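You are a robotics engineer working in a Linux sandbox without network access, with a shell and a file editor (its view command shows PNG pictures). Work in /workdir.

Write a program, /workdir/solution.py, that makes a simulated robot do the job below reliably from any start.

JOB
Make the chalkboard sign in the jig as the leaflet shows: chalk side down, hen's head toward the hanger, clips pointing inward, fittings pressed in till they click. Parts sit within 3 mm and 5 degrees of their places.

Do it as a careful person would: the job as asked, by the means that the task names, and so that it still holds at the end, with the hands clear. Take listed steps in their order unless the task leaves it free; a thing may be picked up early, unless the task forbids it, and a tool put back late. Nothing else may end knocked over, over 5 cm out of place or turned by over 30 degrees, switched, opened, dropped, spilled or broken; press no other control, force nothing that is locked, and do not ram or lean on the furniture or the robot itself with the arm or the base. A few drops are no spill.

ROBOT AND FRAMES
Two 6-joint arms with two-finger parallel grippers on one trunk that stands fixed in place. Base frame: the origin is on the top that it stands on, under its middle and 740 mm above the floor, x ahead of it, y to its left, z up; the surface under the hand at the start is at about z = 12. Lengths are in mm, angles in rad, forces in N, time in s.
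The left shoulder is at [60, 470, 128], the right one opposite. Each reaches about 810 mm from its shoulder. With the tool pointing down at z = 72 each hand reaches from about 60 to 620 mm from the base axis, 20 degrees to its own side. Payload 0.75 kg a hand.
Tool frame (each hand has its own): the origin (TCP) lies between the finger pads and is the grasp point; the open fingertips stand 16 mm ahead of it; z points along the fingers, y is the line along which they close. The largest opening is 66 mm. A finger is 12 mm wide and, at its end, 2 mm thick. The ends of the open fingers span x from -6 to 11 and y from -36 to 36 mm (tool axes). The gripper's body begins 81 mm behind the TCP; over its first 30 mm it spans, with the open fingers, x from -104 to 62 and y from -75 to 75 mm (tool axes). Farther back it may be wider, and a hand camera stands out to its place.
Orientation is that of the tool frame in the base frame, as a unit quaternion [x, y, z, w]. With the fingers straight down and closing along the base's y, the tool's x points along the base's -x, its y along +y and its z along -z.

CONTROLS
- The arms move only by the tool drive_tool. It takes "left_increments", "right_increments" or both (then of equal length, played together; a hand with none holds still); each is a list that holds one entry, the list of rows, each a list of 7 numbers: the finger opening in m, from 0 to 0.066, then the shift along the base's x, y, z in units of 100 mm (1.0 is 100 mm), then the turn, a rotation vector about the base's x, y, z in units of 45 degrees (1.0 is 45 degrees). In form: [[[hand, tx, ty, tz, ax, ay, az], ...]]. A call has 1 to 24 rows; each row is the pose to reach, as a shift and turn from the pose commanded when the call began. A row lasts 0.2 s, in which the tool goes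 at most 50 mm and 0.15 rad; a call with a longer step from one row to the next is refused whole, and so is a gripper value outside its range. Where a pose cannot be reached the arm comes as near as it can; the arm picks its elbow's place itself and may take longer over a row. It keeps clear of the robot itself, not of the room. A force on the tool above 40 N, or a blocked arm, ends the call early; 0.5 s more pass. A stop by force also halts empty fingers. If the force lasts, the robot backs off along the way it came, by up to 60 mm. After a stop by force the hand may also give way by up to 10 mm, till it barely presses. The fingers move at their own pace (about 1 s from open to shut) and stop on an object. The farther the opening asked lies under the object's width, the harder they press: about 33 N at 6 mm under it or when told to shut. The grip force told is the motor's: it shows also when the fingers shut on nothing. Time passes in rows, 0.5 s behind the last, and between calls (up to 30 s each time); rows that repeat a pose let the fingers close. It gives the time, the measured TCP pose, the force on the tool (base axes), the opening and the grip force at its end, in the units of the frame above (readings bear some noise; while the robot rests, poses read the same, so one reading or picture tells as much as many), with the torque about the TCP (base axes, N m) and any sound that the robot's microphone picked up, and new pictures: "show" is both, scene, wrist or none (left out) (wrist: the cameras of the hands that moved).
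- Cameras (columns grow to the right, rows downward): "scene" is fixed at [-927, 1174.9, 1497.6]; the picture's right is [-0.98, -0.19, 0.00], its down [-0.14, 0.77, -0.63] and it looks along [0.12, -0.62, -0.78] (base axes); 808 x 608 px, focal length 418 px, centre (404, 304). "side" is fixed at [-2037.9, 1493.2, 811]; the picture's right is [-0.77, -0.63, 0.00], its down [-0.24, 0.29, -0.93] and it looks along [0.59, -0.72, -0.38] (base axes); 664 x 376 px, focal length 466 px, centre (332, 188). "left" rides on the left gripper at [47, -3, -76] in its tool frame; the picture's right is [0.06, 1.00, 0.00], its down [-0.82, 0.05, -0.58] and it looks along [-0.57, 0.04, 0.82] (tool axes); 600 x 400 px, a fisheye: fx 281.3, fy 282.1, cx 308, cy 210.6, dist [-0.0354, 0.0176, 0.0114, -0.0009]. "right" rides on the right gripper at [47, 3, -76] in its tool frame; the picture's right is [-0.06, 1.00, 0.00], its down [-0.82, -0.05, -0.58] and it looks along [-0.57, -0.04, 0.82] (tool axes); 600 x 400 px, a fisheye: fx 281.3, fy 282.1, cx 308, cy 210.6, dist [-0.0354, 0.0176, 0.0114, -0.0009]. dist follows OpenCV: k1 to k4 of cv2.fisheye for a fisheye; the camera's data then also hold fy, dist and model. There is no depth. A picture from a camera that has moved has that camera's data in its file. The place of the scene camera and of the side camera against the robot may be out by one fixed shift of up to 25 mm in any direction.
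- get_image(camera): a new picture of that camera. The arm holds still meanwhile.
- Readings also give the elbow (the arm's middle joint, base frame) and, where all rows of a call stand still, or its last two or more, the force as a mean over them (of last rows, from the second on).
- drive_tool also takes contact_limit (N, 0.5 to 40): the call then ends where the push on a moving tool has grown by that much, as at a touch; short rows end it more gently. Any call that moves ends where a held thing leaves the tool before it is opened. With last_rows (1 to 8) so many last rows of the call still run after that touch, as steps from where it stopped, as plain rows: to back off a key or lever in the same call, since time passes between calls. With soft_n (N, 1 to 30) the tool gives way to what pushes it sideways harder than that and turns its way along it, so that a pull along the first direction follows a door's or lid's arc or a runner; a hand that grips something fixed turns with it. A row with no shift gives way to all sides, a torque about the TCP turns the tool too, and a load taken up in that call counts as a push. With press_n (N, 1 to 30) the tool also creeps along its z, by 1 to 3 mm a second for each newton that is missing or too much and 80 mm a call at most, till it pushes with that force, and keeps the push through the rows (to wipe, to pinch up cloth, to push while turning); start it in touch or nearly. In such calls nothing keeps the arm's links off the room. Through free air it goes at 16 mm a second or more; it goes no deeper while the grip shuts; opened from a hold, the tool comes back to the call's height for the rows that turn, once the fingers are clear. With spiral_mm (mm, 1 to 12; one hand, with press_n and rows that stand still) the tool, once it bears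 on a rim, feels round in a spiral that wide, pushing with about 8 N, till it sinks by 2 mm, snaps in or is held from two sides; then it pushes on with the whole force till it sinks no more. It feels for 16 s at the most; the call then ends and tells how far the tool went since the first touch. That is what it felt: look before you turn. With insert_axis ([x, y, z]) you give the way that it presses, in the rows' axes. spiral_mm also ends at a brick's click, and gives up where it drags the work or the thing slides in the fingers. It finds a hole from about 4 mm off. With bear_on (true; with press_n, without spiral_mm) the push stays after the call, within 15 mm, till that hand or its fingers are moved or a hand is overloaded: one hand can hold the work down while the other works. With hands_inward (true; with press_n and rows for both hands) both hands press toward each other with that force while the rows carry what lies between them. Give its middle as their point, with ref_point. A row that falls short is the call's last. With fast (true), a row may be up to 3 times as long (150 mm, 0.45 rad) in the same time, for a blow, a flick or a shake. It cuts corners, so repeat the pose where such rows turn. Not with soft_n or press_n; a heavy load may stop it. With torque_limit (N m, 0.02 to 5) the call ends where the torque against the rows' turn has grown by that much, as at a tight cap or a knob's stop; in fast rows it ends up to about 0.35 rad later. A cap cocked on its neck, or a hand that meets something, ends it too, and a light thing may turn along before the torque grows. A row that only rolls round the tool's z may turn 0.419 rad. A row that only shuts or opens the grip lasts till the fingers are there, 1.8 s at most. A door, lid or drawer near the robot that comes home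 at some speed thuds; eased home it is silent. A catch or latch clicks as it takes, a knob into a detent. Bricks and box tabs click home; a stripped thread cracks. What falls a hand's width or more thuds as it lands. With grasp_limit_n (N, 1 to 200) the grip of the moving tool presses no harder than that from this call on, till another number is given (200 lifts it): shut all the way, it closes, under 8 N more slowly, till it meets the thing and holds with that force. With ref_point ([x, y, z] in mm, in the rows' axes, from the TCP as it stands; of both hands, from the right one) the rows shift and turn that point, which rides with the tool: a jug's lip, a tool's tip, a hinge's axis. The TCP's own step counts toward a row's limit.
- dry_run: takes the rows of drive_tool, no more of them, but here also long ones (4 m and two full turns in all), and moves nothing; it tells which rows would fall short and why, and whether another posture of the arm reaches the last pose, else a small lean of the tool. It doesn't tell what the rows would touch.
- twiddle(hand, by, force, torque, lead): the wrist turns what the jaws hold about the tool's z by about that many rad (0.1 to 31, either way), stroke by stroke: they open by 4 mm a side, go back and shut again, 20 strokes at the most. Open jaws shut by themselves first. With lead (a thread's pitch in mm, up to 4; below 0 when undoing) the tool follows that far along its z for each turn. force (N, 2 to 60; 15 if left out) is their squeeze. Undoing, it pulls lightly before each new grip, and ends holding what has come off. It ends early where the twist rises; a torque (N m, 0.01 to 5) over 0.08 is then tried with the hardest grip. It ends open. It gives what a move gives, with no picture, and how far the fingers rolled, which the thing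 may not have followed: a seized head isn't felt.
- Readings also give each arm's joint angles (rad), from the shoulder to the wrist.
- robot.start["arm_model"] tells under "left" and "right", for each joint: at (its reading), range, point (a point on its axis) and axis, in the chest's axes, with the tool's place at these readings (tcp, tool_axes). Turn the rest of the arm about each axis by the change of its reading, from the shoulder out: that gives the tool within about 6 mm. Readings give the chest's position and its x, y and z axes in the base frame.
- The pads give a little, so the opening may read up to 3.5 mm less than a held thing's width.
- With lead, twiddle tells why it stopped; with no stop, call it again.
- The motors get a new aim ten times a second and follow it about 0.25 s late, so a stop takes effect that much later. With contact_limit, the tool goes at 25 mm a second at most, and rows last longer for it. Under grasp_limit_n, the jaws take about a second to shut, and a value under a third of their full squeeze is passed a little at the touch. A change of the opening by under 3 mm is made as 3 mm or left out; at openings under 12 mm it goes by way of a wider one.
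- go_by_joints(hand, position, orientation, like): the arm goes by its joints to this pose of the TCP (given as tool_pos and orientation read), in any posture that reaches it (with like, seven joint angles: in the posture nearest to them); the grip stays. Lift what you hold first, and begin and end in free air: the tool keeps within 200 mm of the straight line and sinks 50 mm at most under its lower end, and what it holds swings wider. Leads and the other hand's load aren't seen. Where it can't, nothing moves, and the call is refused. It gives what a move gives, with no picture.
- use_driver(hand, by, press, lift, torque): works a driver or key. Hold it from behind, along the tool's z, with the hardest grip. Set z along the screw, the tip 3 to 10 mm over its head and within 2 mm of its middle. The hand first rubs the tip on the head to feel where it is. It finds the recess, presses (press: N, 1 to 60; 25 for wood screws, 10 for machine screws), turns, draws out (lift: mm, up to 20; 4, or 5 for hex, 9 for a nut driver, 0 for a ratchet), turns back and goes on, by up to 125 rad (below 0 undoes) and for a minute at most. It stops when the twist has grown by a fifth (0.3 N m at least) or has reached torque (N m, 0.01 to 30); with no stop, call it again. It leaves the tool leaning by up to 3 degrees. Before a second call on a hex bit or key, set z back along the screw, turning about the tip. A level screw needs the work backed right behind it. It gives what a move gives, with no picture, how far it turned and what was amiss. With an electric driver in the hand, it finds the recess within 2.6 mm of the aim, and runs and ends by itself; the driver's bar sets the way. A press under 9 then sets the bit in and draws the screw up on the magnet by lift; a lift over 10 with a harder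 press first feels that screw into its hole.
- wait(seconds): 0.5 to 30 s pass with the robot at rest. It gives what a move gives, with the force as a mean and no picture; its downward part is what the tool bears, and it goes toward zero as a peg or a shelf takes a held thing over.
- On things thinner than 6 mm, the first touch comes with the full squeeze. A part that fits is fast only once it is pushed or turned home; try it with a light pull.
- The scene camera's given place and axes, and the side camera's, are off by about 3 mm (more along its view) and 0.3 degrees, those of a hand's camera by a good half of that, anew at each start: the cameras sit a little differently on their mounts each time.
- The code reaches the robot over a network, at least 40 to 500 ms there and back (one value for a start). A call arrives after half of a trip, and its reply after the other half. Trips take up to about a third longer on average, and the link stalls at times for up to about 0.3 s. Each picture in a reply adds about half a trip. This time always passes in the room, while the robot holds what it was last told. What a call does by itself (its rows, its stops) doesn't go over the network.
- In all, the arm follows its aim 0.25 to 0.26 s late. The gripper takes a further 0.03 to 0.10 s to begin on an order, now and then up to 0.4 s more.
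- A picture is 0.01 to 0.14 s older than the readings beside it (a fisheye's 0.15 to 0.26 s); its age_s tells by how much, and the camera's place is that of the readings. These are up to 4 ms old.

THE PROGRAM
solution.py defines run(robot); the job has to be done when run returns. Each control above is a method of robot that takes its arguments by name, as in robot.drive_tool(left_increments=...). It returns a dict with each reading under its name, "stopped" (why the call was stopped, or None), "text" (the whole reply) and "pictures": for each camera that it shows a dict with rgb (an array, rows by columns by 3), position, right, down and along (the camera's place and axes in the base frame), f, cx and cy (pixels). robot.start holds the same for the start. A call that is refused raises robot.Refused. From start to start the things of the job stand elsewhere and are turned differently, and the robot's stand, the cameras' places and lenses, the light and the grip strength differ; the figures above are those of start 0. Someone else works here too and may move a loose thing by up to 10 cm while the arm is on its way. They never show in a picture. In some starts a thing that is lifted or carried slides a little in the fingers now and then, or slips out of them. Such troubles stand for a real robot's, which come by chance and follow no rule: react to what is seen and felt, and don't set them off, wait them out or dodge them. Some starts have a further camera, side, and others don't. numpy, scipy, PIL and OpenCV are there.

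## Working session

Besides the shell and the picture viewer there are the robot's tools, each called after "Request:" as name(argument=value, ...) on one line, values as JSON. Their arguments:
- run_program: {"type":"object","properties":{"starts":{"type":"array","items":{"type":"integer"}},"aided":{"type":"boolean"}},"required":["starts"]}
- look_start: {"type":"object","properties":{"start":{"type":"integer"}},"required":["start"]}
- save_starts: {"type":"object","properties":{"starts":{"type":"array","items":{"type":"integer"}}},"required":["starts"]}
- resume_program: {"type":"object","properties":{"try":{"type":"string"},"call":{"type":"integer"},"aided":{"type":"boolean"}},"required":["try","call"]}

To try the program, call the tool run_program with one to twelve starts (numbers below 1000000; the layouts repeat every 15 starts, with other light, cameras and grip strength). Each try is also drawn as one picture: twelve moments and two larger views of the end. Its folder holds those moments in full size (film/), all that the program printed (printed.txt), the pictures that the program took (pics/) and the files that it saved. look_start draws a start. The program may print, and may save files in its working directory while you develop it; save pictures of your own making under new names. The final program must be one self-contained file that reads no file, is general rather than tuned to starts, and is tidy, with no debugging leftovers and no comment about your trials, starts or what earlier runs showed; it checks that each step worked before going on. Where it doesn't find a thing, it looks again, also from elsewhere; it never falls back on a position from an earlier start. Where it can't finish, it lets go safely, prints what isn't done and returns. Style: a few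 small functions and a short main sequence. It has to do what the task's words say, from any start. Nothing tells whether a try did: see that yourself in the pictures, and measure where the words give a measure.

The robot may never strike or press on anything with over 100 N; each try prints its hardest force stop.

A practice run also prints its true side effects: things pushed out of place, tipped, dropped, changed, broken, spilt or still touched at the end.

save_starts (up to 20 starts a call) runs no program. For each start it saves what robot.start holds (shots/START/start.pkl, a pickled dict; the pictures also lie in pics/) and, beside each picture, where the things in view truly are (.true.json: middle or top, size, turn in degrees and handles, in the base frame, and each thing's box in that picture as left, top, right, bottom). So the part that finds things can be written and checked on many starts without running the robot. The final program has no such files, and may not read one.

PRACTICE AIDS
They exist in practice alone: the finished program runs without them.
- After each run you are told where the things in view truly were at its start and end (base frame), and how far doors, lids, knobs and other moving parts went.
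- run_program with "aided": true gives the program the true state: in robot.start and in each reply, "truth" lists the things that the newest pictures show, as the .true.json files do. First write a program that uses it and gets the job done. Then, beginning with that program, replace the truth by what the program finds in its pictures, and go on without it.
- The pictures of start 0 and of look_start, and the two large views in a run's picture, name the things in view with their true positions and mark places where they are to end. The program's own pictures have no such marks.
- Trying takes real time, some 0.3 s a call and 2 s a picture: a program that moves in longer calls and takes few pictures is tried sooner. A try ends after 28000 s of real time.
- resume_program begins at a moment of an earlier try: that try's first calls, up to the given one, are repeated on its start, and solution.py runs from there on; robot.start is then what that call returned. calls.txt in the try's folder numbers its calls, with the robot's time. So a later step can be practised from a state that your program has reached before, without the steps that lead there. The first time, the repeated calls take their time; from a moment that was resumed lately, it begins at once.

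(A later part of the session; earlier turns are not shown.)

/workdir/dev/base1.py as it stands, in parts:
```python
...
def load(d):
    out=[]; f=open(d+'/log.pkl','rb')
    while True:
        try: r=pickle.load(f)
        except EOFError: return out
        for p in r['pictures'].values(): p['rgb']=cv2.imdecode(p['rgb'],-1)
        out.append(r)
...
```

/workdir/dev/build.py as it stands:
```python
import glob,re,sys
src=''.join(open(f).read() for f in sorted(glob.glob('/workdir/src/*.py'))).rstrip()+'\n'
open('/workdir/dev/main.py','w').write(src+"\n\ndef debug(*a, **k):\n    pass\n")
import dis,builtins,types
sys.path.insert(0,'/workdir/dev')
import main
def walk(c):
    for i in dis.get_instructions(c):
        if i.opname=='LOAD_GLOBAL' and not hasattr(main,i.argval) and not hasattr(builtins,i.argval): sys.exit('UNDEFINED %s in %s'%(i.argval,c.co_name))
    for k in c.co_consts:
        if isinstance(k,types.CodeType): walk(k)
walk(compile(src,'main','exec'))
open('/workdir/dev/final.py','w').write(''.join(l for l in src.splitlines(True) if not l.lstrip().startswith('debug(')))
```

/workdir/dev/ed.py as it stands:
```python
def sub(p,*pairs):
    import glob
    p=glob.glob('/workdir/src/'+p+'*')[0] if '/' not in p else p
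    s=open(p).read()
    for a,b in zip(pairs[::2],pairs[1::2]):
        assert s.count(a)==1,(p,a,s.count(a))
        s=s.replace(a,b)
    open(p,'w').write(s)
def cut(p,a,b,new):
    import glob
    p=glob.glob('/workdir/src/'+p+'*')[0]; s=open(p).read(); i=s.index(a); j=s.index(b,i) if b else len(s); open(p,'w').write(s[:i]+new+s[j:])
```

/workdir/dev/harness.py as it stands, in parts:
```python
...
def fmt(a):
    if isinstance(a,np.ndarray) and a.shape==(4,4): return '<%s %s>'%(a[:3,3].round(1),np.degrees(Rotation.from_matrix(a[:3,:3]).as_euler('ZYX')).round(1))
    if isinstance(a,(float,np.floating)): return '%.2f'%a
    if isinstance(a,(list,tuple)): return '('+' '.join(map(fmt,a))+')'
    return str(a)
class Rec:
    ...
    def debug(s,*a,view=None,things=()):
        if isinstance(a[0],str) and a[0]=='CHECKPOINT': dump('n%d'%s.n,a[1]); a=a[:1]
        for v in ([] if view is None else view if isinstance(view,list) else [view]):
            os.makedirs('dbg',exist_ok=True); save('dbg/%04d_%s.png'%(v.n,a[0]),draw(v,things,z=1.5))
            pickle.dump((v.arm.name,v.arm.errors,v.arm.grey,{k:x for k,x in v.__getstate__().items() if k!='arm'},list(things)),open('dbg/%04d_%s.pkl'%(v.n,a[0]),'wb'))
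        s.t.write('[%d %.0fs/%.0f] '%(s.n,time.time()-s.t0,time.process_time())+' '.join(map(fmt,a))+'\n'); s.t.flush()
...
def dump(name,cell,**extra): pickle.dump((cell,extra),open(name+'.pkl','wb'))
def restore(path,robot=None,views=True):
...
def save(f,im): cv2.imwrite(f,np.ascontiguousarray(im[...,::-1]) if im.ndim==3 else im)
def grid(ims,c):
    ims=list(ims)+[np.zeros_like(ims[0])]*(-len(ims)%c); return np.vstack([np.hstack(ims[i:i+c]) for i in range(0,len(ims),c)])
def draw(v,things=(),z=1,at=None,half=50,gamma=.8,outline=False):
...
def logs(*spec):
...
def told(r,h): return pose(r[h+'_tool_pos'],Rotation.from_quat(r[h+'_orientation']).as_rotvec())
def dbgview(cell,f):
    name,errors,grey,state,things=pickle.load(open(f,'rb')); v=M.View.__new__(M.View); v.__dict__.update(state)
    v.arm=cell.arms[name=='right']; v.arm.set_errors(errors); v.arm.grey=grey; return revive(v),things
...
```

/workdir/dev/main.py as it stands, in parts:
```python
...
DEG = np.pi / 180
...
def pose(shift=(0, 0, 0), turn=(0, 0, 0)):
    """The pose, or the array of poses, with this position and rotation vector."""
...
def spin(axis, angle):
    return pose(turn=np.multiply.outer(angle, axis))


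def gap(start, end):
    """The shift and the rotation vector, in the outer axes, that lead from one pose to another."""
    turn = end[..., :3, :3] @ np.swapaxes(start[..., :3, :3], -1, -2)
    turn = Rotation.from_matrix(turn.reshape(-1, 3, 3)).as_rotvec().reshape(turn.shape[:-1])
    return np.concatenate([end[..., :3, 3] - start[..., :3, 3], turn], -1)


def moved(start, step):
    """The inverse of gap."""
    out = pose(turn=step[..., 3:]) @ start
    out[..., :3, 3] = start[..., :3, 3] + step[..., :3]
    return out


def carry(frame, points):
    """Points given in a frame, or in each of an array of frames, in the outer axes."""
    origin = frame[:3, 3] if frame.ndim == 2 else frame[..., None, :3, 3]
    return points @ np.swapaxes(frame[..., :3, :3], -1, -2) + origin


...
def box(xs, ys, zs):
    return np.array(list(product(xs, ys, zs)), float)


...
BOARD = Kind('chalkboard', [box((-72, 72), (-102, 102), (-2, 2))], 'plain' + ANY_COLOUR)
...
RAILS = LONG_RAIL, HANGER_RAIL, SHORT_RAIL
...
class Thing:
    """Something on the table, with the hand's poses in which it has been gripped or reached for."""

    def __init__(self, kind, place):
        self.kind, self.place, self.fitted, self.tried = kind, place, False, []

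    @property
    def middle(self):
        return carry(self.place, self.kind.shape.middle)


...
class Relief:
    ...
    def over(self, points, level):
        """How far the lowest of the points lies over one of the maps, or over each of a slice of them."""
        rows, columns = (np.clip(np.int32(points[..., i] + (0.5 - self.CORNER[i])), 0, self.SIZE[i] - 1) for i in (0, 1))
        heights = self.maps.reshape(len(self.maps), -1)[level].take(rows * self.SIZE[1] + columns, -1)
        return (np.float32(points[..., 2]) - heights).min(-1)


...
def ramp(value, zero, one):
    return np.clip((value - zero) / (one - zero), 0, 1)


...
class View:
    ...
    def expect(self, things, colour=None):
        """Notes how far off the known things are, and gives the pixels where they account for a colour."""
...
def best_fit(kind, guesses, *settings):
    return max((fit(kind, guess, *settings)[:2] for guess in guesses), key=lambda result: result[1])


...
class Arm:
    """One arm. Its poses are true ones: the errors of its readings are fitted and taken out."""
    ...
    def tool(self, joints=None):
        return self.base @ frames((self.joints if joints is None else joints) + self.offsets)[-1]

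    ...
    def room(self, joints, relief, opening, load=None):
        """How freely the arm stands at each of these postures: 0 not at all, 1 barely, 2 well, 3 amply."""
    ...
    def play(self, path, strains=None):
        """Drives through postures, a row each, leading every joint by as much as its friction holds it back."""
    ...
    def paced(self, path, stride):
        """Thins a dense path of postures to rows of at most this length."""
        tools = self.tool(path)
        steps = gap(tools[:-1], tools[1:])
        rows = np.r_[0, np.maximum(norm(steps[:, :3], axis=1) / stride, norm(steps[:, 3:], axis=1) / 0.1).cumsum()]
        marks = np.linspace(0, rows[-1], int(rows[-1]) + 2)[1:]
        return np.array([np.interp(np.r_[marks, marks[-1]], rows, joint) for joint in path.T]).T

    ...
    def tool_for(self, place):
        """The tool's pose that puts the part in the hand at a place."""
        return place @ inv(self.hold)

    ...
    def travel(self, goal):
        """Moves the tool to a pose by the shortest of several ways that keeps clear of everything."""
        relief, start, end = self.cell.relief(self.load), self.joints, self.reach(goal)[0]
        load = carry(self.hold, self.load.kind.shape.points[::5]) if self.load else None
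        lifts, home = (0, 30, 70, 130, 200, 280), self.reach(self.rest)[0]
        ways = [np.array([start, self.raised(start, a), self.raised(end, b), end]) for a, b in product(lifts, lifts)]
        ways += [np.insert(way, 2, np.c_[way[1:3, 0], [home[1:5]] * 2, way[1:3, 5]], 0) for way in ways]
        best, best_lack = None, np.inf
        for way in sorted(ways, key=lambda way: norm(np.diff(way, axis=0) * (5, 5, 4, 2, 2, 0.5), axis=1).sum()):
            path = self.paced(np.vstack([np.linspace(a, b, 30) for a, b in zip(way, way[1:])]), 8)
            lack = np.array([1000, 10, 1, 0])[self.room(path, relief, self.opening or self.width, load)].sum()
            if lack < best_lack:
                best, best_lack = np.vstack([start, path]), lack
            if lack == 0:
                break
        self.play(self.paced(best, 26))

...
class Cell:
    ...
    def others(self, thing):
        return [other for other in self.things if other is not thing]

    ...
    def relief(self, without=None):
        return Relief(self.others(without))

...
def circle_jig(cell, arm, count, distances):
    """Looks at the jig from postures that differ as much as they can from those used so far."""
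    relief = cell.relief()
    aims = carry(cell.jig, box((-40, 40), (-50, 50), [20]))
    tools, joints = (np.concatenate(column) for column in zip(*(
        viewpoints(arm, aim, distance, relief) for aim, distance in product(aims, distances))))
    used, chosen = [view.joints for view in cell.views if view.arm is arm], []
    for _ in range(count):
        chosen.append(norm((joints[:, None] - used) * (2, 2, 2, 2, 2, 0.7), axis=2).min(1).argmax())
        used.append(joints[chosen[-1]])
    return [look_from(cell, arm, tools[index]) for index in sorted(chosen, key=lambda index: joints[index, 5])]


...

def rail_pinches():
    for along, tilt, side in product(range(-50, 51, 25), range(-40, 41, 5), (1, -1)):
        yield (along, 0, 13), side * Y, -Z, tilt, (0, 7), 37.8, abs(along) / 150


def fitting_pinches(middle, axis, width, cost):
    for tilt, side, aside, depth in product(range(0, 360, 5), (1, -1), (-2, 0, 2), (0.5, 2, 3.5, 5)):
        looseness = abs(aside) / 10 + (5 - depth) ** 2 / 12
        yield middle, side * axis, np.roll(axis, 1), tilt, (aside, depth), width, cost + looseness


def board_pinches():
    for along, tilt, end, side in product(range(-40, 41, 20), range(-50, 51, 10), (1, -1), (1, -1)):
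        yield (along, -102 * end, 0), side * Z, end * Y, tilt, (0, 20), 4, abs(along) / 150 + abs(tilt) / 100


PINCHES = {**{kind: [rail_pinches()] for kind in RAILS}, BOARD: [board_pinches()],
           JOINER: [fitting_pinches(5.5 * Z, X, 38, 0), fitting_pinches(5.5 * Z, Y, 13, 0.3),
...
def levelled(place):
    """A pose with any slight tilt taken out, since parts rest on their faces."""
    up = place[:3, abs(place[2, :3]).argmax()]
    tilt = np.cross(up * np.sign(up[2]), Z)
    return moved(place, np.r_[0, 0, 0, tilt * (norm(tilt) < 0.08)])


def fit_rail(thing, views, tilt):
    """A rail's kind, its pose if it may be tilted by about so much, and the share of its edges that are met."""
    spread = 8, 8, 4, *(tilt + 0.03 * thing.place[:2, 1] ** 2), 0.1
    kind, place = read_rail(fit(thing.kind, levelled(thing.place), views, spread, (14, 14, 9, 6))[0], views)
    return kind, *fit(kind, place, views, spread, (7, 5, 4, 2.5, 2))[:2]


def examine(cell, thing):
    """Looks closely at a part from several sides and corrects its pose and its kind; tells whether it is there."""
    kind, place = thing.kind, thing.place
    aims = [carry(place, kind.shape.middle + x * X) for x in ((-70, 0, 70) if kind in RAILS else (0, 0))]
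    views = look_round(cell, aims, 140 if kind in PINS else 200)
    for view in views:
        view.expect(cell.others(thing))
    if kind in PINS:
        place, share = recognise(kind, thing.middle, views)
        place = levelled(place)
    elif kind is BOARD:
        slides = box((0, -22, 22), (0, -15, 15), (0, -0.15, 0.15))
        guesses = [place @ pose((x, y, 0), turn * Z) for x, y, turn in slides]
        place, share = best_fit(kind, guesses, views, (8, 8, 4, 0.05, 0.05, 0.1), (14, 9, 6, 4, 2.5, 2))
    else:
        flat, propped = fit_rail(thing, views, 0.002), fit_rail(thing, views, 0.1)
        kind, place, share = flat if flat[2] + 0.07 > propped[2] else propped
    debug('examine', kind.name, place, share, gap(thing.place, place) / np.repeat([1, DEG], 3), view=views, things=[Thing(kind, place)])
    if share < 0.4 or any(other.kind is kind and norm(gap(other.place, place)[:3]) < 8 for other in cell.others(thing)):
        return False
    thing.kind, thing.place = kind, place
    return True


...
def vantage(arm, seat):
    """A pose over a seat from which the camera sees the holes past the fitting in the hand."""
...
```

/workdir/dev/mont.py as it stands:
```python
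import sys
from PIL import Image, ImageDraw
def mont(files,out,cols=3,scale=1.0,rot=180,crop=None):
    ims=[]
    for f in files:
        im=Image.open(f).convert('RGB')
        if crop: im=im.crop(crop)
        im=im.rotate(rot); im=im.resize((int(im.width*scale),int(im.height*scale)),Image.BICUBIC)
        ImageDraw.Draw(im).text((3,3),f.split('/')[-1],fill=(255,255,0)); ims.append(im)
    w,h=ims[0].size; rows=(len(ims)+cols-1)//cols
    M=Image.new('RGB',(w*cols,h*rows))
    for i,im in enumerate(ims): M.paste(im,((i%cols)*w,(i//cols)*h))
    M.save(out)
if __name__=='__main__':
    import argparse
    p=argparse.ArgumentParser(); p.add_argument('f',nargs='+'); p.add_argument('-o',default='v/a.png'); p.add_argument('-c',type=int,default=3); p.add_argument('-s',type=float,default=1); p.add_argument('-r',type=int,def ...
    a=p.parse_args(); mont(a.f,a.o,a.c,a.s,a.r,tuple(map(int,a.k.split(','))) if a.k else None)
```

```bash
cd /workdir; kill 20079; for s in 47 49; do echo == $s; grep "spot" runs/044_start$s/dbg.txt | head -24 | cut -c1-120; done; grep -v "settle\|approach\|spot\|press\|large" runs/044_start49/dbg.txt | awk -F'[[ ]' '$2>205 && $2<390' | grep "examine\|plan\|TROUBLE\|NOTE" | cut -c1-170
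```

```text
== 47
[74 392s/39] spot joiner [ 410.97 -134.38   12.91] <[ 410.1 -142.2    8.4] [127.8   0.9  92.3]> 0.66
[74 405s/41] spot joiner [ 196.79 -279.14   11.43] <[ 197.6 -278.6   10. ] [-99.6  -1.3   2.3]> 0.83
[74 417s/43] spot joiner [122.13  -6.28  11.96] <[123.6  -6.6  10.3] [46.6  1.   0.7]> 0.83
[74 430s/45] spot joiner [ 323.96 -411.48   19.61] <[ 325.9 -419.6   11.4] [-175.5    0.6   -3.6]> 0.81
[74 481s/54] spot hanger [ 484.79 -145.43    7.53] <[ 485.8 -145.2   10.4] [-132.1    1.  -174.1]> 0.59
[74 525s/61] spot clip [193.06 -41.54   8.76] <[193.4 -42.8   7.4] [124.3  84.3  30.6]> 0.67
[74 536s/63] spot clip [ 246.08 -448.86   11.51] <[ 245.2 -444.3    8.4] [ 2.3  0.8 88.6]> 0.61
[74 547s/65] spot clip [ 281.77 -130.93    9.8 ] <[ 275.1 -133.3    8.9] [  73.6  -87.3 -167. ]> 0.64
[74 558s/67] spot clip [ 594.6  -172.74   10.29] <[ 602.  -169.5    7. ] [-19.1  87.4 162.6]> 0.64
[465 2238s/191] spot clip [201.92 -54.86   7.  ] <[193.6 -42.    6.7] [  5.3  87.6 -87. ]> 0.62
[465 2249s/196] spot clip [ 279.16 -129.93    8.2 ] <[ 275.3 -133.6    7. ] [118.7 -87.4 148. ]> 0.45
[465 2258s/201] spot clip [ 401.19 -185.59    7.  ] <[ 400.8 -164.3   10.6] [  75.4   66.1 -105.6]> 0.12
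== 49
[75 358s/38] spot joiner [ 183.31 -164.02    9.53] <[ 182.9 -163.6   11.3] [-125.7   -3.6 -176.1]> 0.70
[75 368s/40] spot joiner [ 403.53 -137.07   12.5 ] <[ 406.9 -140.7    9.2] [-11.4  -0.9  -1.4]> 0.78
[75 380s/42] spot joiner [ 91.85 -87.77  12.3 ] <[ 91.9 -86.7   9. ] [155.4  -1.2  -1.3]> 0.80
[75 393s/44] spot joiner [  79.22 -210.71   11.74] <[  78.7 -209.3    9.6] [50.5  0.1  5.5]> 0.85
[75 447s/53] spot hanger [110.78 -14.    14.77] <[113.8 -13.5  12. ] [42.3  0.6 -5.7]> 0.66
[75 491s/61] spot clip [ 659.89 -227.99    9.25] <[ 658.2 -230.5    5.8] [-163.5   88.7 -129. ]> 0.61
[75 503s/63] spot clip [ 106.07 -270.66    7.82] <[ 105.5 -276.1    7.5] [-125.5   87.9  161. ]> 0.80
[75 514s/65] spot clip [ 544.4  -346.59    8.11] <[ 544.3 -350.7    6.8] [83.8 84.5 34.5]> 0.60
[75 526s/67] spot clip [ 341.33 -142.17   10.21] <[ 336.7 -137.9    7.2] [ 0.9 88.8 71.5]> 0.66
[284 1533s/144] spot joiner [412.93  74.46  29.15] <[424.2  92.9  23.5] [89.8  7.1 14.8]> 0.16
[284 1540s/148] spot joiner [412.    -6.22  31.  ] <[410.3 -24.2  18.3] [-88.1  -9.7   4.5]> 0.16
[230 1198s/103] examine short rail <[349.4 -91.4  10.8] [-1.  0. -0.]> 0.74 [-0.72  0.1  -0.46  0.83  1.21 -0.01]
[234 1230s/106] examine joiner <[ 183.1 -164.3   11.2] [  53.4    0.  -180. ]> 0.68 [  0.19  -0.73  -0.04  -1.65   8.11 178.77]
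[234 1249s/126] plan joiner 7.24 1.60 76 8 1 38 0.19 lean (35.00 55.00) [0. 0. 0.] <[ 60.  140.    8.3] [-120.    0.   90.]>
[259 1409s/131] examine joiner <[ 62.5 140.5   9. ] [-120.4   -0.    90. ]> 0.74 [ 0.06 -0.26  0.86 -0.25 -0.25  0.26]
[259 1410s/132] plan joiner 3.10 1.60 1 8 0 38 0.39 lean (45.00 45.00) [0. 0. 0.] <[436.7 138.   34. ] [134.3   0.    0. ]>
[268 1463s/133] NOTE heard: thud | stopped in row 14 (left hand): the held thing left the tool; the commanded pose is now the measured one
[268 1463s/133] TROUBLE the left arm was stopped (stopped in row 14 (left hand): the held thing left the tool; the commanded pose is now the measured one)
[274 1487s/136] examine joiner <[440.6 158.4  42.9] [  0.7   6.4 -78.4]> 0.27 [  -6.01    9.06   -2.54  -42.69  -81.03 -106.59]
[288 1564s/150] examine joiner <[ 406.5 -141.1    9.6] [168.8  -0.    0. ]> 0.75 [  -0.38   -0.41    0.46    0.91   -2.37 -179.8 ]
[288 1565s/151] plan joiner 2.11 1.60 6 8 1 38 0.00 lean (5.00 5.00) [0. 0. 0.] <[266.1 -88.1  34. ] [-45.7   0.    0. ]>
[306 1621s/152] NOTE heard: snap
[314 1645s/155] examine joiner <[ 92.6 -87.5   9.4] [154.8   0.   -0. ]> 0.85 [ 0.68 -0.77  0.38 -1.74 -0.55 -0.63]
[314 1646s/156] plan joiner 2.51 1.56 2 6 1 38 0.39 lean (20.00 20.00) [0. 0. 0.] <[434.1 -90.   34. ] [44.3  0.   0. ]>
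[371 1805s/161] NOTE heard: snap
[380 1831s/164] examine joiner <[  79.3 -210.     9. ] [50.1 -0.   0. ]> 0.85 [ 0.56 -0.74 -0.59 -3.41 -4.35 -0.45]
[380 1832s/164] plan joiner 2.78 1.50 3 4 1 13 0.49 lean (30.00 30.00) [0. 0. 0.] <[268.7 139.9  34. ] [-135.7    0.     0. ]>
```

```bash
cd /workdir; rm -f v/a.png; ls runs/044_start53/dbg/*.png | sed -n 5,10p; python3 dev/mont.py $(ls runs/044_start53/dbg/*.png | sed -n 5,10p) -c 3 -s 0.6 -r 0
```

```text
runs/044_start53/dbg/0109_examine.png
runs/044_start53/dbg/0111_examine.png
runs/044_start53/dbg/0113_examine.png
runs/044_start53/dbg/0125_examine.png
runs/044_start53/dbg/0127_examine.png
runs/044_start53/dbg/0129_examine.png
```

View /workdir/v/a.png

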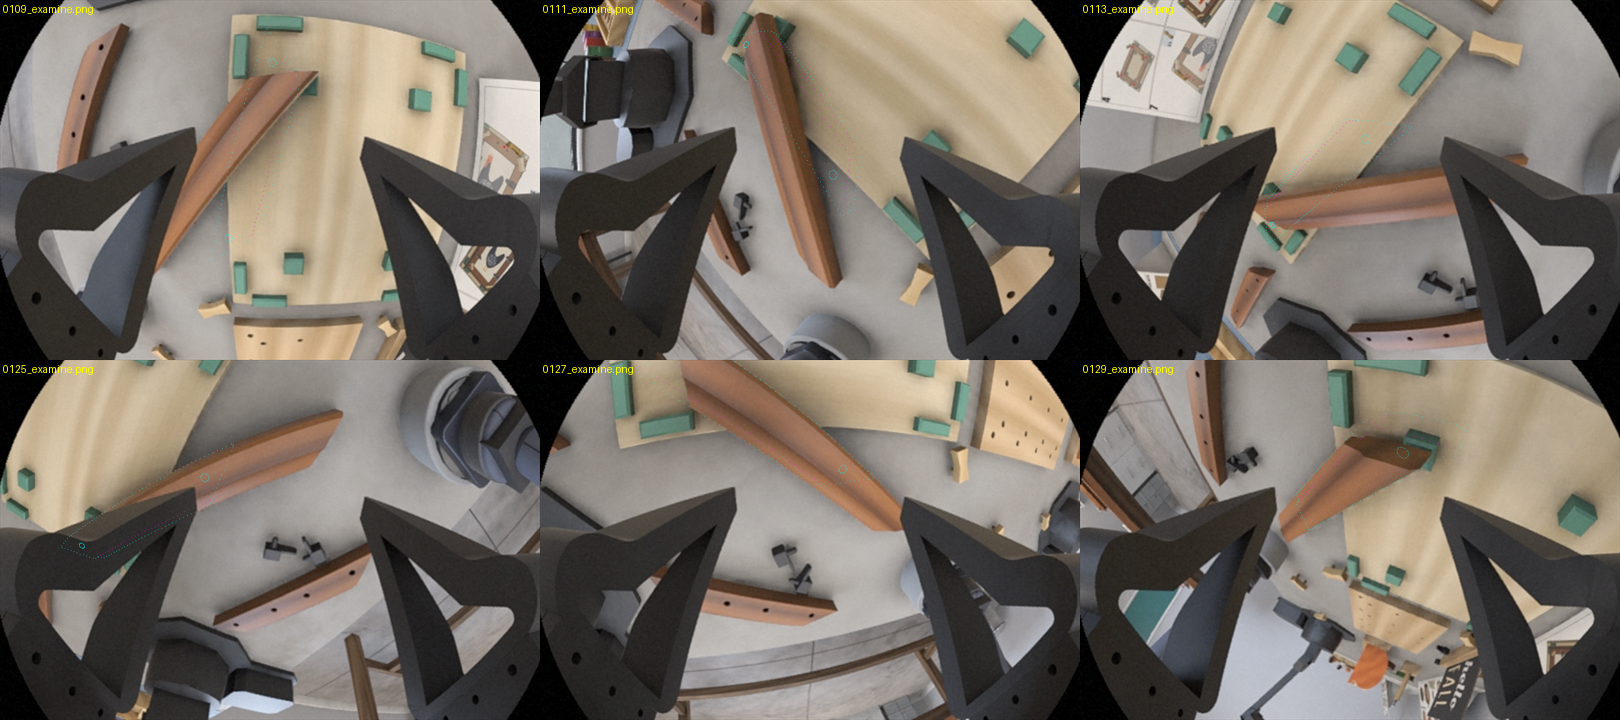

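```bash
cd /workdir/dev; cat > t46.py <<'E'
from harness import *
for run,n in (('044_start53',104),('044_start49',268)):
    L=logs((run,n))
    for a,b in zip(L[-4:],L[-3:]):
        k,v=list(b['call'][1].items())[0]; h=k.split('_')[0]
        if 'incr' not in k or 'time' not in a: continue
        T=moved(told(a,h),np.array(v[0])[:,1:]*np.repeat([100,45*DEG],3))
        print(run,b['n'],len(T),' '.join('(%d %d %d)'%tuple(t[:3,3]) for t in T[::2]),'END',fmt(told(b,h)))
E
python3 t46.py; cd ..; grep -v "settle\|approach" runs/044_start47/dbg.txt | awk -F'[[ ]' '$2>445 && $2<480' | cut -c1-150; grep -v "settle\|approach\|CHECK\|press\|hold\|take\|gripped\|misfit\|spot\|large" runs/044_start45/dbg.txt | grep -A14 -m1 "left the tool" | cut -c1-150; rm -f v/a.png; python3 dev/mont.py $(ls runs/044_start47/dbg/04[4-7]*examine.png | head -6) -c 2 -s 0.8 -r 0
```

```text
044_start53 102 7 (515 543 39) (515 543 50) (514 543 60) (514 543 66) END <[511.1 542.2  48.8] [ 121.8    3.1 -177.8]>
044_start53 103 24 (517 542 73) (524 543 124) (522 544 175) (514 543 225) (506 513 244) (498 463 242) (484 414 240) (463 367 237) (437 323 233) (405 284 229) (367 250 224) (325 221 218) END <[312.5 208.3 225.9] [  98.6    1.6 -178.2]>
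044_start53 104 10 (289 198 222) (240 184 213) (219 175 173) (219 174 123) (216 180 72) END <[213.9 184.2  81.9] [  92.3    1.3 -178.5]>
044_start49 266 7 (54 145 36) (54 146 46) (54 146 57) (54 146 62) END <[ 56.  149.6  55.4] [150.4  46.3 179.6]>
044_start49 267 24 (54 141 79) (53 133 130) (53 134 181) (55 144 232) (67 142 258) (92 129 273) (118 119 288) (146 112 301) (176 109 313) (206 108 324) (237 112 333) (268 118 341) END <[281.8 119.  346.2] [ 90.9 -20.8 136.2]>
044_start49 268 21 (296 124 349) (326 138 354) (354 155 358) (381 176 361) (407 189 353) (423 171 305) (434 157 257) (440 147 206) (441 143 155) (437 144 104) (433 146 78) END <[438.7 152.6 243.2] [  43.2  -48.4 -176.3]>
[446 2150s/181] press 8 [ 0.25 -0.53 -0.4   0.08  0.   -0.22] (0.50 1.00 11.40) 12.80
[447 2156s/181] NOTE heard: snap
[447 2156s/181] press 17 [ 0.41 -0.22 -1.41  0.44  0.11 -0.21] (6.90 11.20 20.00) 12.80
[450 2166s/182] CHECKPOINT
[455 2187s/184] examine clip <[ 275.7 -132.8    6.2] [-83.9 -84.3 -10.2]> 0.26 [ 0.6   0.46 -2.66  8.22 -0.15 -0.67]
[465 2238s/191] spot clip [201.92 -54.86   7.  ] <[193.6 -42.    6.7] [  5.3  87.6 -87. ]> 0.62
[465 2249s/196] spot clip [ 279.16 -129.93    8.2 ] <[ 275.3 -133.6    7. ] [118.7 -87.4 148. ]> 0.45
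[465 2258s/201] spot clip [ 401.19 -185.59    7.  ] <[ 400.8 -164.3   10.6] [  75.4   66.1 -105.6]> 0.12
[469 2287s/203] examine clip <[193.4 -42.2   6.6] [-168.6   90.    97.8]> 0.59 [-0.25 -0.14 -0.18 -0.25  2.41  1.22]
[473 2307s/204] examine clip <[ 275.5 -133.9    6.7] [174.2 -90.   92.9]> 0.31 [ 0.28 -0.35 -0.26  2.31  1.28  0.42]
[478 2333s/206] examine clip <[ 602.2 -169.7    6.9] [-29.2  90.  150.1]> 0.57 [ 0.18 -0.25 -0.17  0.8   2.48  2.29]
[478 2333s/206] misfit 339.75 -15.42
[478 2340s/212] plan clip 6.89 2.94 127 3 1 3 1.19 lean (45.00 45.00) [0. 0. 0.] <[  60. -140.    8.] [120.   0.  90.]>
[312 1642s/147] NOTE heard: thud | stopped in row 13 (right hand): the held thing left the tool; the commanded pose is now the measured one
[312 1642s/147] TROUBLE the right arm was stopped (stopped in row 13 (right hand): the held thing left the tool; the commanded pose is now the measure
[321 1668s/151] examine long rail <[269.9 130.6  10.9] [-90.   -0.3   0. ]> 0.70 [-0.15 -0.09 -0.02 -0.02  0.03  0.03]
[327 1687s/154] examine short rail <[355.5  12.7  12.9] [-0.  -0.6 -0. ]> 0.79 [ 0.07 -0.28  0.62 -0.01 -0.12  0.04]
[331 1701s/156] examine joiner <[ 392.7 -123.    34.9] [-100.2  -10.     9.9]> 0.12 [ 10.3  -11.09   7.23 -10.99 -10.82  16.14]
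[347 1818s/198] examine joiner <[ 412.3 -253.5    8.7] [ 93.5   0.  -90. ]> 0.70 [-0.34 -0.3  -0.31  0.01  1.1  -0.35]
[361 1872s/215] examine joiner <[ 414.  -275.4   17.9] [-77.2 -70.5  76.6]> 0.35 [-10.48   4.58   9.26 108.88   6.48  -6.49]
[377 1929s/223] examine joiner <[ 413.1 -258.5    8.6] [ 94.   0. -90.]> 0.72 [ 0.97  0.48 -0.32 -0.65 -2.72 -0.3 ]
[392 2002s/243] examine joiner <[ 413.6 -283.9   14.6] [-90.9 -32.4  94.1]> 0.33 [-10.89   0.11   5.92 147.32   5.54   3.39]
[406 2071s/256] examine joiner <[ 413.2 -261.4    8.2] [-88.5   0.   90. ]> 0.81 [   0.34    0.39   -0.1  -179.3    -4.99    4.51]
[406 2123s/273] plan joiner 7.20 4.09 120 8 1 38 1.89 lean (5.00 5.00) [0. 0. 0.] <[  60.  -140.     8.3] [120.   0.  90.]>
[426 2203s/277] examine joiner <[  61.8 -139.9    7.8] [119.8  -0.   90. ]> 0.66 [-0.17 -0.19  0.25  0.03  0.07  0.07]
[426 2204s/278] plan joiner 3.10 1.60 1 8 0 38 0.39 lean (45.00 45.00) [0. 0. 0.] <[439.6 243.5  34. ] [135.   0.   0.]>
[439 2255s/279] holes [0.75 1.  ] [ 0.5  -0.25] [0.93 1.15] pitch 23.32
[444 2276s/280] fed True [0.   0.   2.61] [ 0.37  0.16  3.82  0.23 -0.04 -0.06] (1.50 -0.80 3.60)
```

View /workdir/v/a.png

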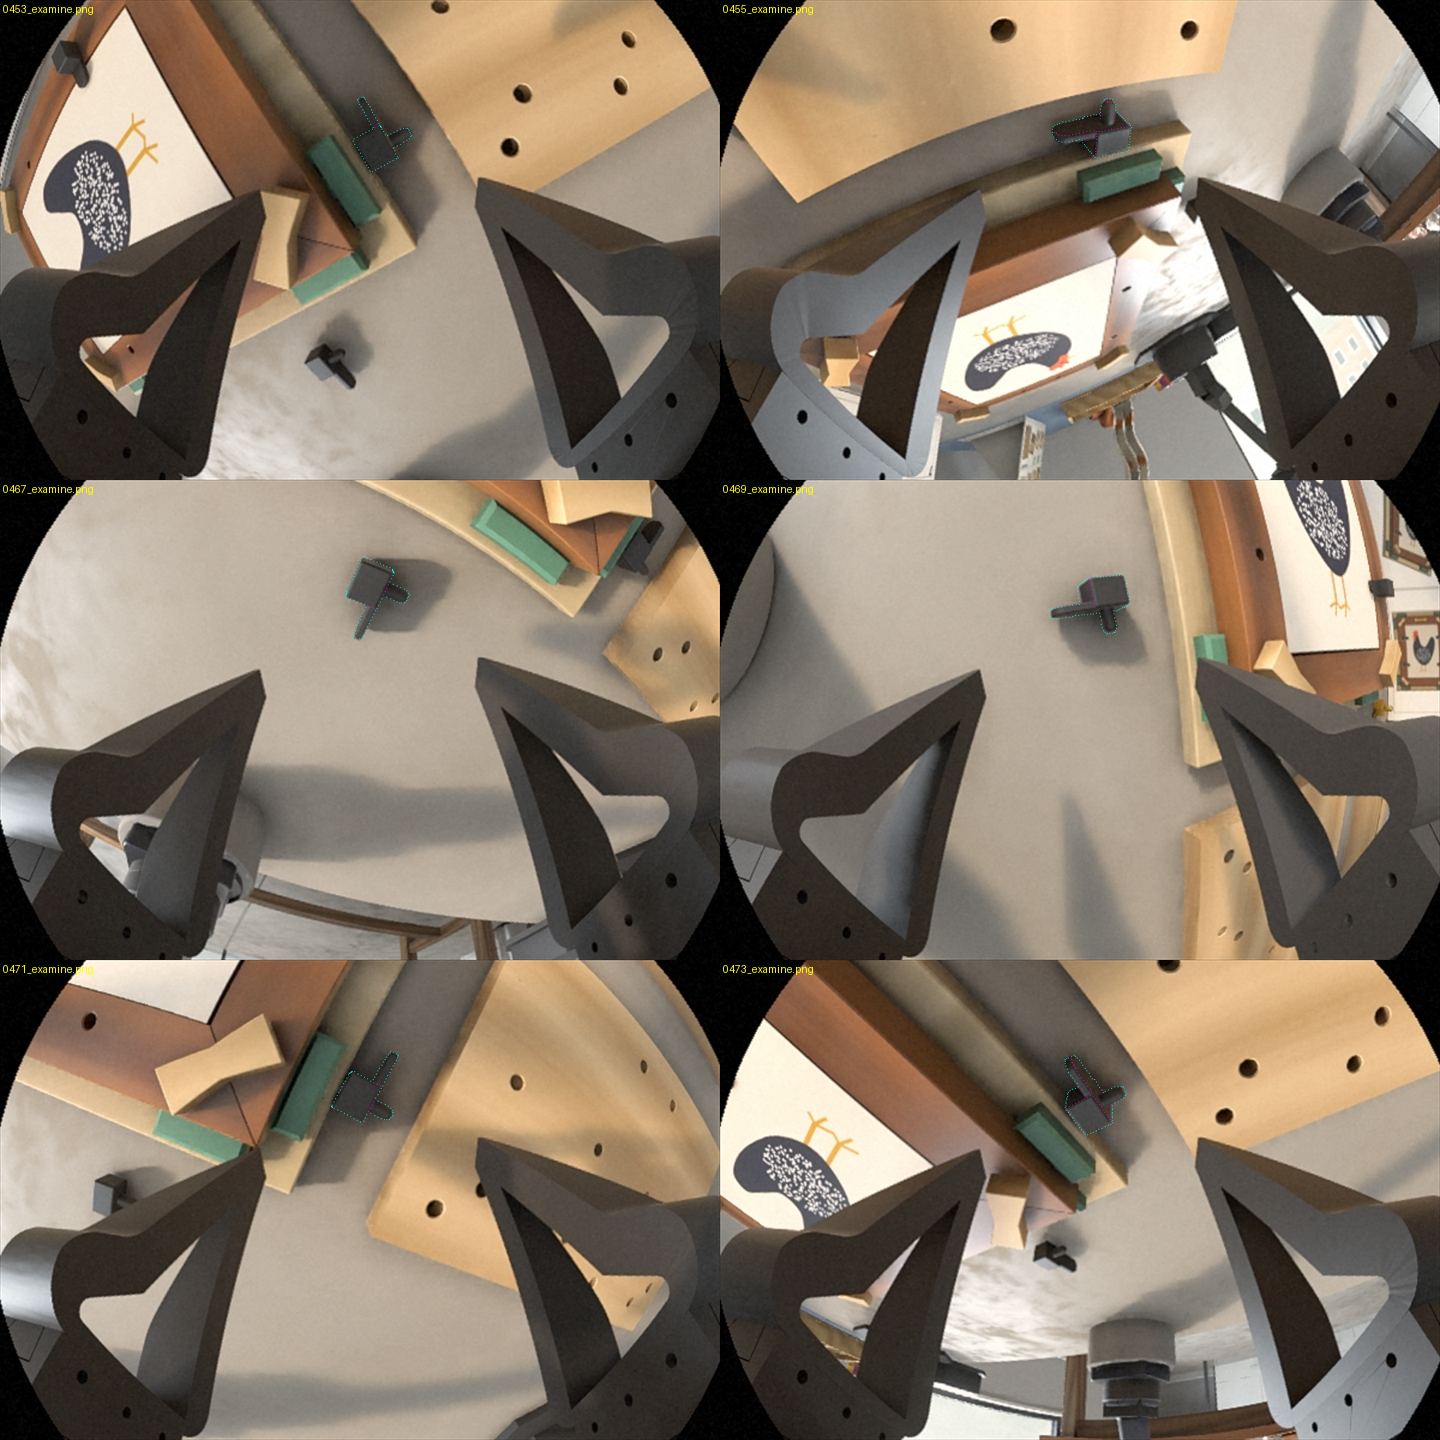

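```bash
cd /workdir; cp -r src /tmp/src_044; cat > /tmp/e.py <<'E'
import sys; sys.path.insert(0,'/workdir/dev')
from ed import *
sub('f_',"used, chosen = [view.joints for view in cell.views if view.arm is arm], []","used, chosen = [view.joints for view in cell.views if view.arm is arm] or [arm.joints], []")
cut('e_',"        best, best_lack = None, np.inf","    @property\n    def rest",'''        best, least = None, np.inf
        for way in sorted(ways, key=lambda way: norm(np.diff(way, axis=0) * (5, 5, 4, 2, 2, 0.5), axis=1).sum()):
            path = self.paced(np.vstack([np.linspace(a, b, 30) for a, b in zip(way, way[1:])]), 8)
            cost = np.array([1000, 10, 1, 0])[self.room(path, relief, self.opening or self.width, load)].sum()
            if self.load:
                drops = relief.over(carry(self.tool(path), load), 3)
                cost += ramp(drops, 12, 0).sum() + 2 * (ramp(drops, 40, 300) ** 2).sum()
            debug('way', cost, path)
            if cost < least:
                best, least = np.vstack([start, path]), cost
            if cost == 0:
                break
        self.play(self.paced(best, 26))

''')
sub('e_','"""Moves the tool to a pose by the shortest of several ways that keeps clear of everything."""','"""Moves the tool to a pose by the shortest of several ways that keeps clear of everything, and a load low."""')
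cut('h_','def rail_pinches','def fitting_pinches','''def rail_pinches(middle, axis, ahead, width):
    for along, tilt, side in product(range(-50, 51, 25), range(-40, 41, 5), (1, -1)):
        yield middle + along * X, side * axis, ahead, tilt, (0, 7), width, abs(along) / 150


''')
sub('h_',"PINCHES = {**{kind: [rail_pinches()] for kind in RAILS}, BOARD: [board_pinches()],",
'''PINCHES = {**{kind: [rail_pinches(13 * Z, Y, -Z, 37.8), rail_pinches(11 * Z, Y, Z, 37.8),
                     rail_pinches(0 * Z + 11 * Z, Z, -Y, 22)] for kind in RAILS},
           BOARD: [board_pinches()],'''.replace('0 * Z + ',''))
sub('i_','''def examine(cell, thing):''','''def recognise_rail(thing, views):
    """As fit_rail, for a rail that may lie flat, be propped up, or have fallen on its side or its back."""
    kind, heading = thing.kind, np.arctan2(thing.place[1, 0], thing.place[0, 0])
    best = kind, thing.place, 0
    if thing.place[2, 2] > 0.8:
        flat, propped = fit_rail(thing, views, 0.002), fit_rail(thing, views, 0.1)
        best = flat if flat[2] + 0.07 > propped[2] else propped
    if best[2] > 0.6:
        return best
    guesses = [pose(thing.middle) @ spin(Z, heading + yaw) @ pose(90 * abs(pitch) * Z, pitch * Y) @ spin(X, roll)
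               @ pose(-kind.shape.middle) for roll, pitch, yaw in box((0, 90, 180), (-7, 0, 7), (0, 180)) * DEG]
    place, share = best_fit(kind, guesses + [thing.place], views, np.repeat([15, 0.3], 3), (20, 14, 14, 9, 6, 4, 2.5, 2))
    return best if best[2] + 0.08 > share else (kind, place, share)


def examine(cell, thing):''',
'''        flat, propped = fit_rail(thing, views, 0.002), fit_rail(thing, views, 0.1)
        kind, place, share = flat if flat[2] + 0.07 > propped[2] else propped
    debug(''','''        kind, place, share = recognise_rail(thing, views)
    debug(''',
'''        place = levelled(place)
''','''        place = levelled(place)
        share += 0.2 * (norm(gap(thing.place, place) / np.repeat([5, 0.3], 3)) < 1)  # it was seen just so before
''')
E
python3 /tmp/e.py && python3 dev/build.py && cd dev && cat > t47.py <<'E'
from harness import *
d='/workdir/runs/044_start53'
cell,_=restore(d+'/n106.pkl',views=False)
t0=min((x for x in cell.things if x.kind in RAILS),key=lambda x:norm(x.middle-(218,188,20)))
it=[dbgview(cell,d+'/dbg/%04d_examine.pkl'%n) for n in (109,111,113)]; views=[i[0] for i in it]
for v in views: v.expect(cell.others(t0))
print(*map(fmt,recognise_rail(t0,views)[1:]))
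t0.place=cell.jig@pose((-147.8,-.3,0),53*DEG*Z)
it=[dbgview(cell,d+'/dbg/%04d_examine.pkl'%n) for n in (125,127,129)]; v2=[i[0] for i in it]
for v in v2: v.expect(cell.others(t0))
c=time.time(); k,p,s=recognise_rail(t0,v2); print(k.name,fmt(p),s,time.time()-c)
save('/workdir/v/a.png',grid([draw(v,[Thing(k,p)]) for v in views+v2],3)); pickle.dump(p,open('/tmp/p53.pkl','wb'))
E
rm -f ../v/a.png; python3 t47.py & cat > t48.py <<'E'
from harness import *
M.Arm.play=lambda *a:None
for s in 49,53,45:
  out=[]
  for f in sorted(glob.glob('/workdir/runs/044_start%d/n*.pkl'%s),key=lambda f:int(f.split('/n')[-1][:-4]))[:{53:5,49:24,45:70}[s]]:
    cell,_=restore(f,views=False)
    for a in cell.arms:
        if a.load and norm(gap(a.source,a.held)[:2])<15:
            e=next(a.errands); tgt=e.args[1]; W=[]; M.debug=lambda n,*x,**k: n=='way' and W.append(x)
            a.travel(vantage(a,tgt) if e.func.__name__=='plug' else a.tool_for(pose(35*Z)@tgt))
            rel=cell.relief(a.load); load=carry(a.hold,a.load.kind.shape.points[::5])
            lack=[np.array([1000,10,1,0])[a.room(p,rel,a.width,load)].sum() for c,p in W]; i=np.argmin(lack); j=np.argmin([c for c,p in W])
            out.append('%s:%d/%d>%d/%d'%(a.load.kind.name[:2],a.tool(W[i][1])[:,2,3].max(),lack[i],a.tool(W[j][1])[:,2,3].max(),lack[j]))
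  print(s,*out,flush=True)
E
timeout 200 python3 t48.py; wait
```

```text
<[205.9 207.7  14.7] [-102.3   -2.6    0.2]> 0.05
long rail <[152.5 182.7  33.4] [-127.8    6.5 -174. ]> 0.57970772774774 2.8903212547302246
49 lo:68/0>98/0 lo:90/0>90/0 ha:118/0>118/0 sh:193/0>134/0 jo:79/0>79/0 jo:368/0>183/23 jo:110/0>110/0 jo:76/0>105/0 jo:152/0>152/0
53 lo:247/0>247/5 lo:97/0>97/0
45 lo:72/0>104/0 lo:132/0>149/0 ha:67/0>97/0 sh:245/0>246/0 jo:250/4>139/5 jo:189/12>189/12 jo:57/1>127/1 jo:156/0>156/0 jo:100/0>100/0 jo:82/0>112/0 jo:251/0>82/36 jo:115/0>115/0 jo:115/0>128/0 ch:254/0>260/0 cl:317/0>119/3 cl:251/0>251/0 cl:251/0>147/18 cl:56/0>56/0 cl:52/0>52/0 cl:89/0>89/0 cl:50/0>80/0 cl:52/0>52/0 cl:53/0>53/0 cl:85/0>85/0 cl:86/0>117/0 cl:115/0>138/0 cl:155/0>156/0
```

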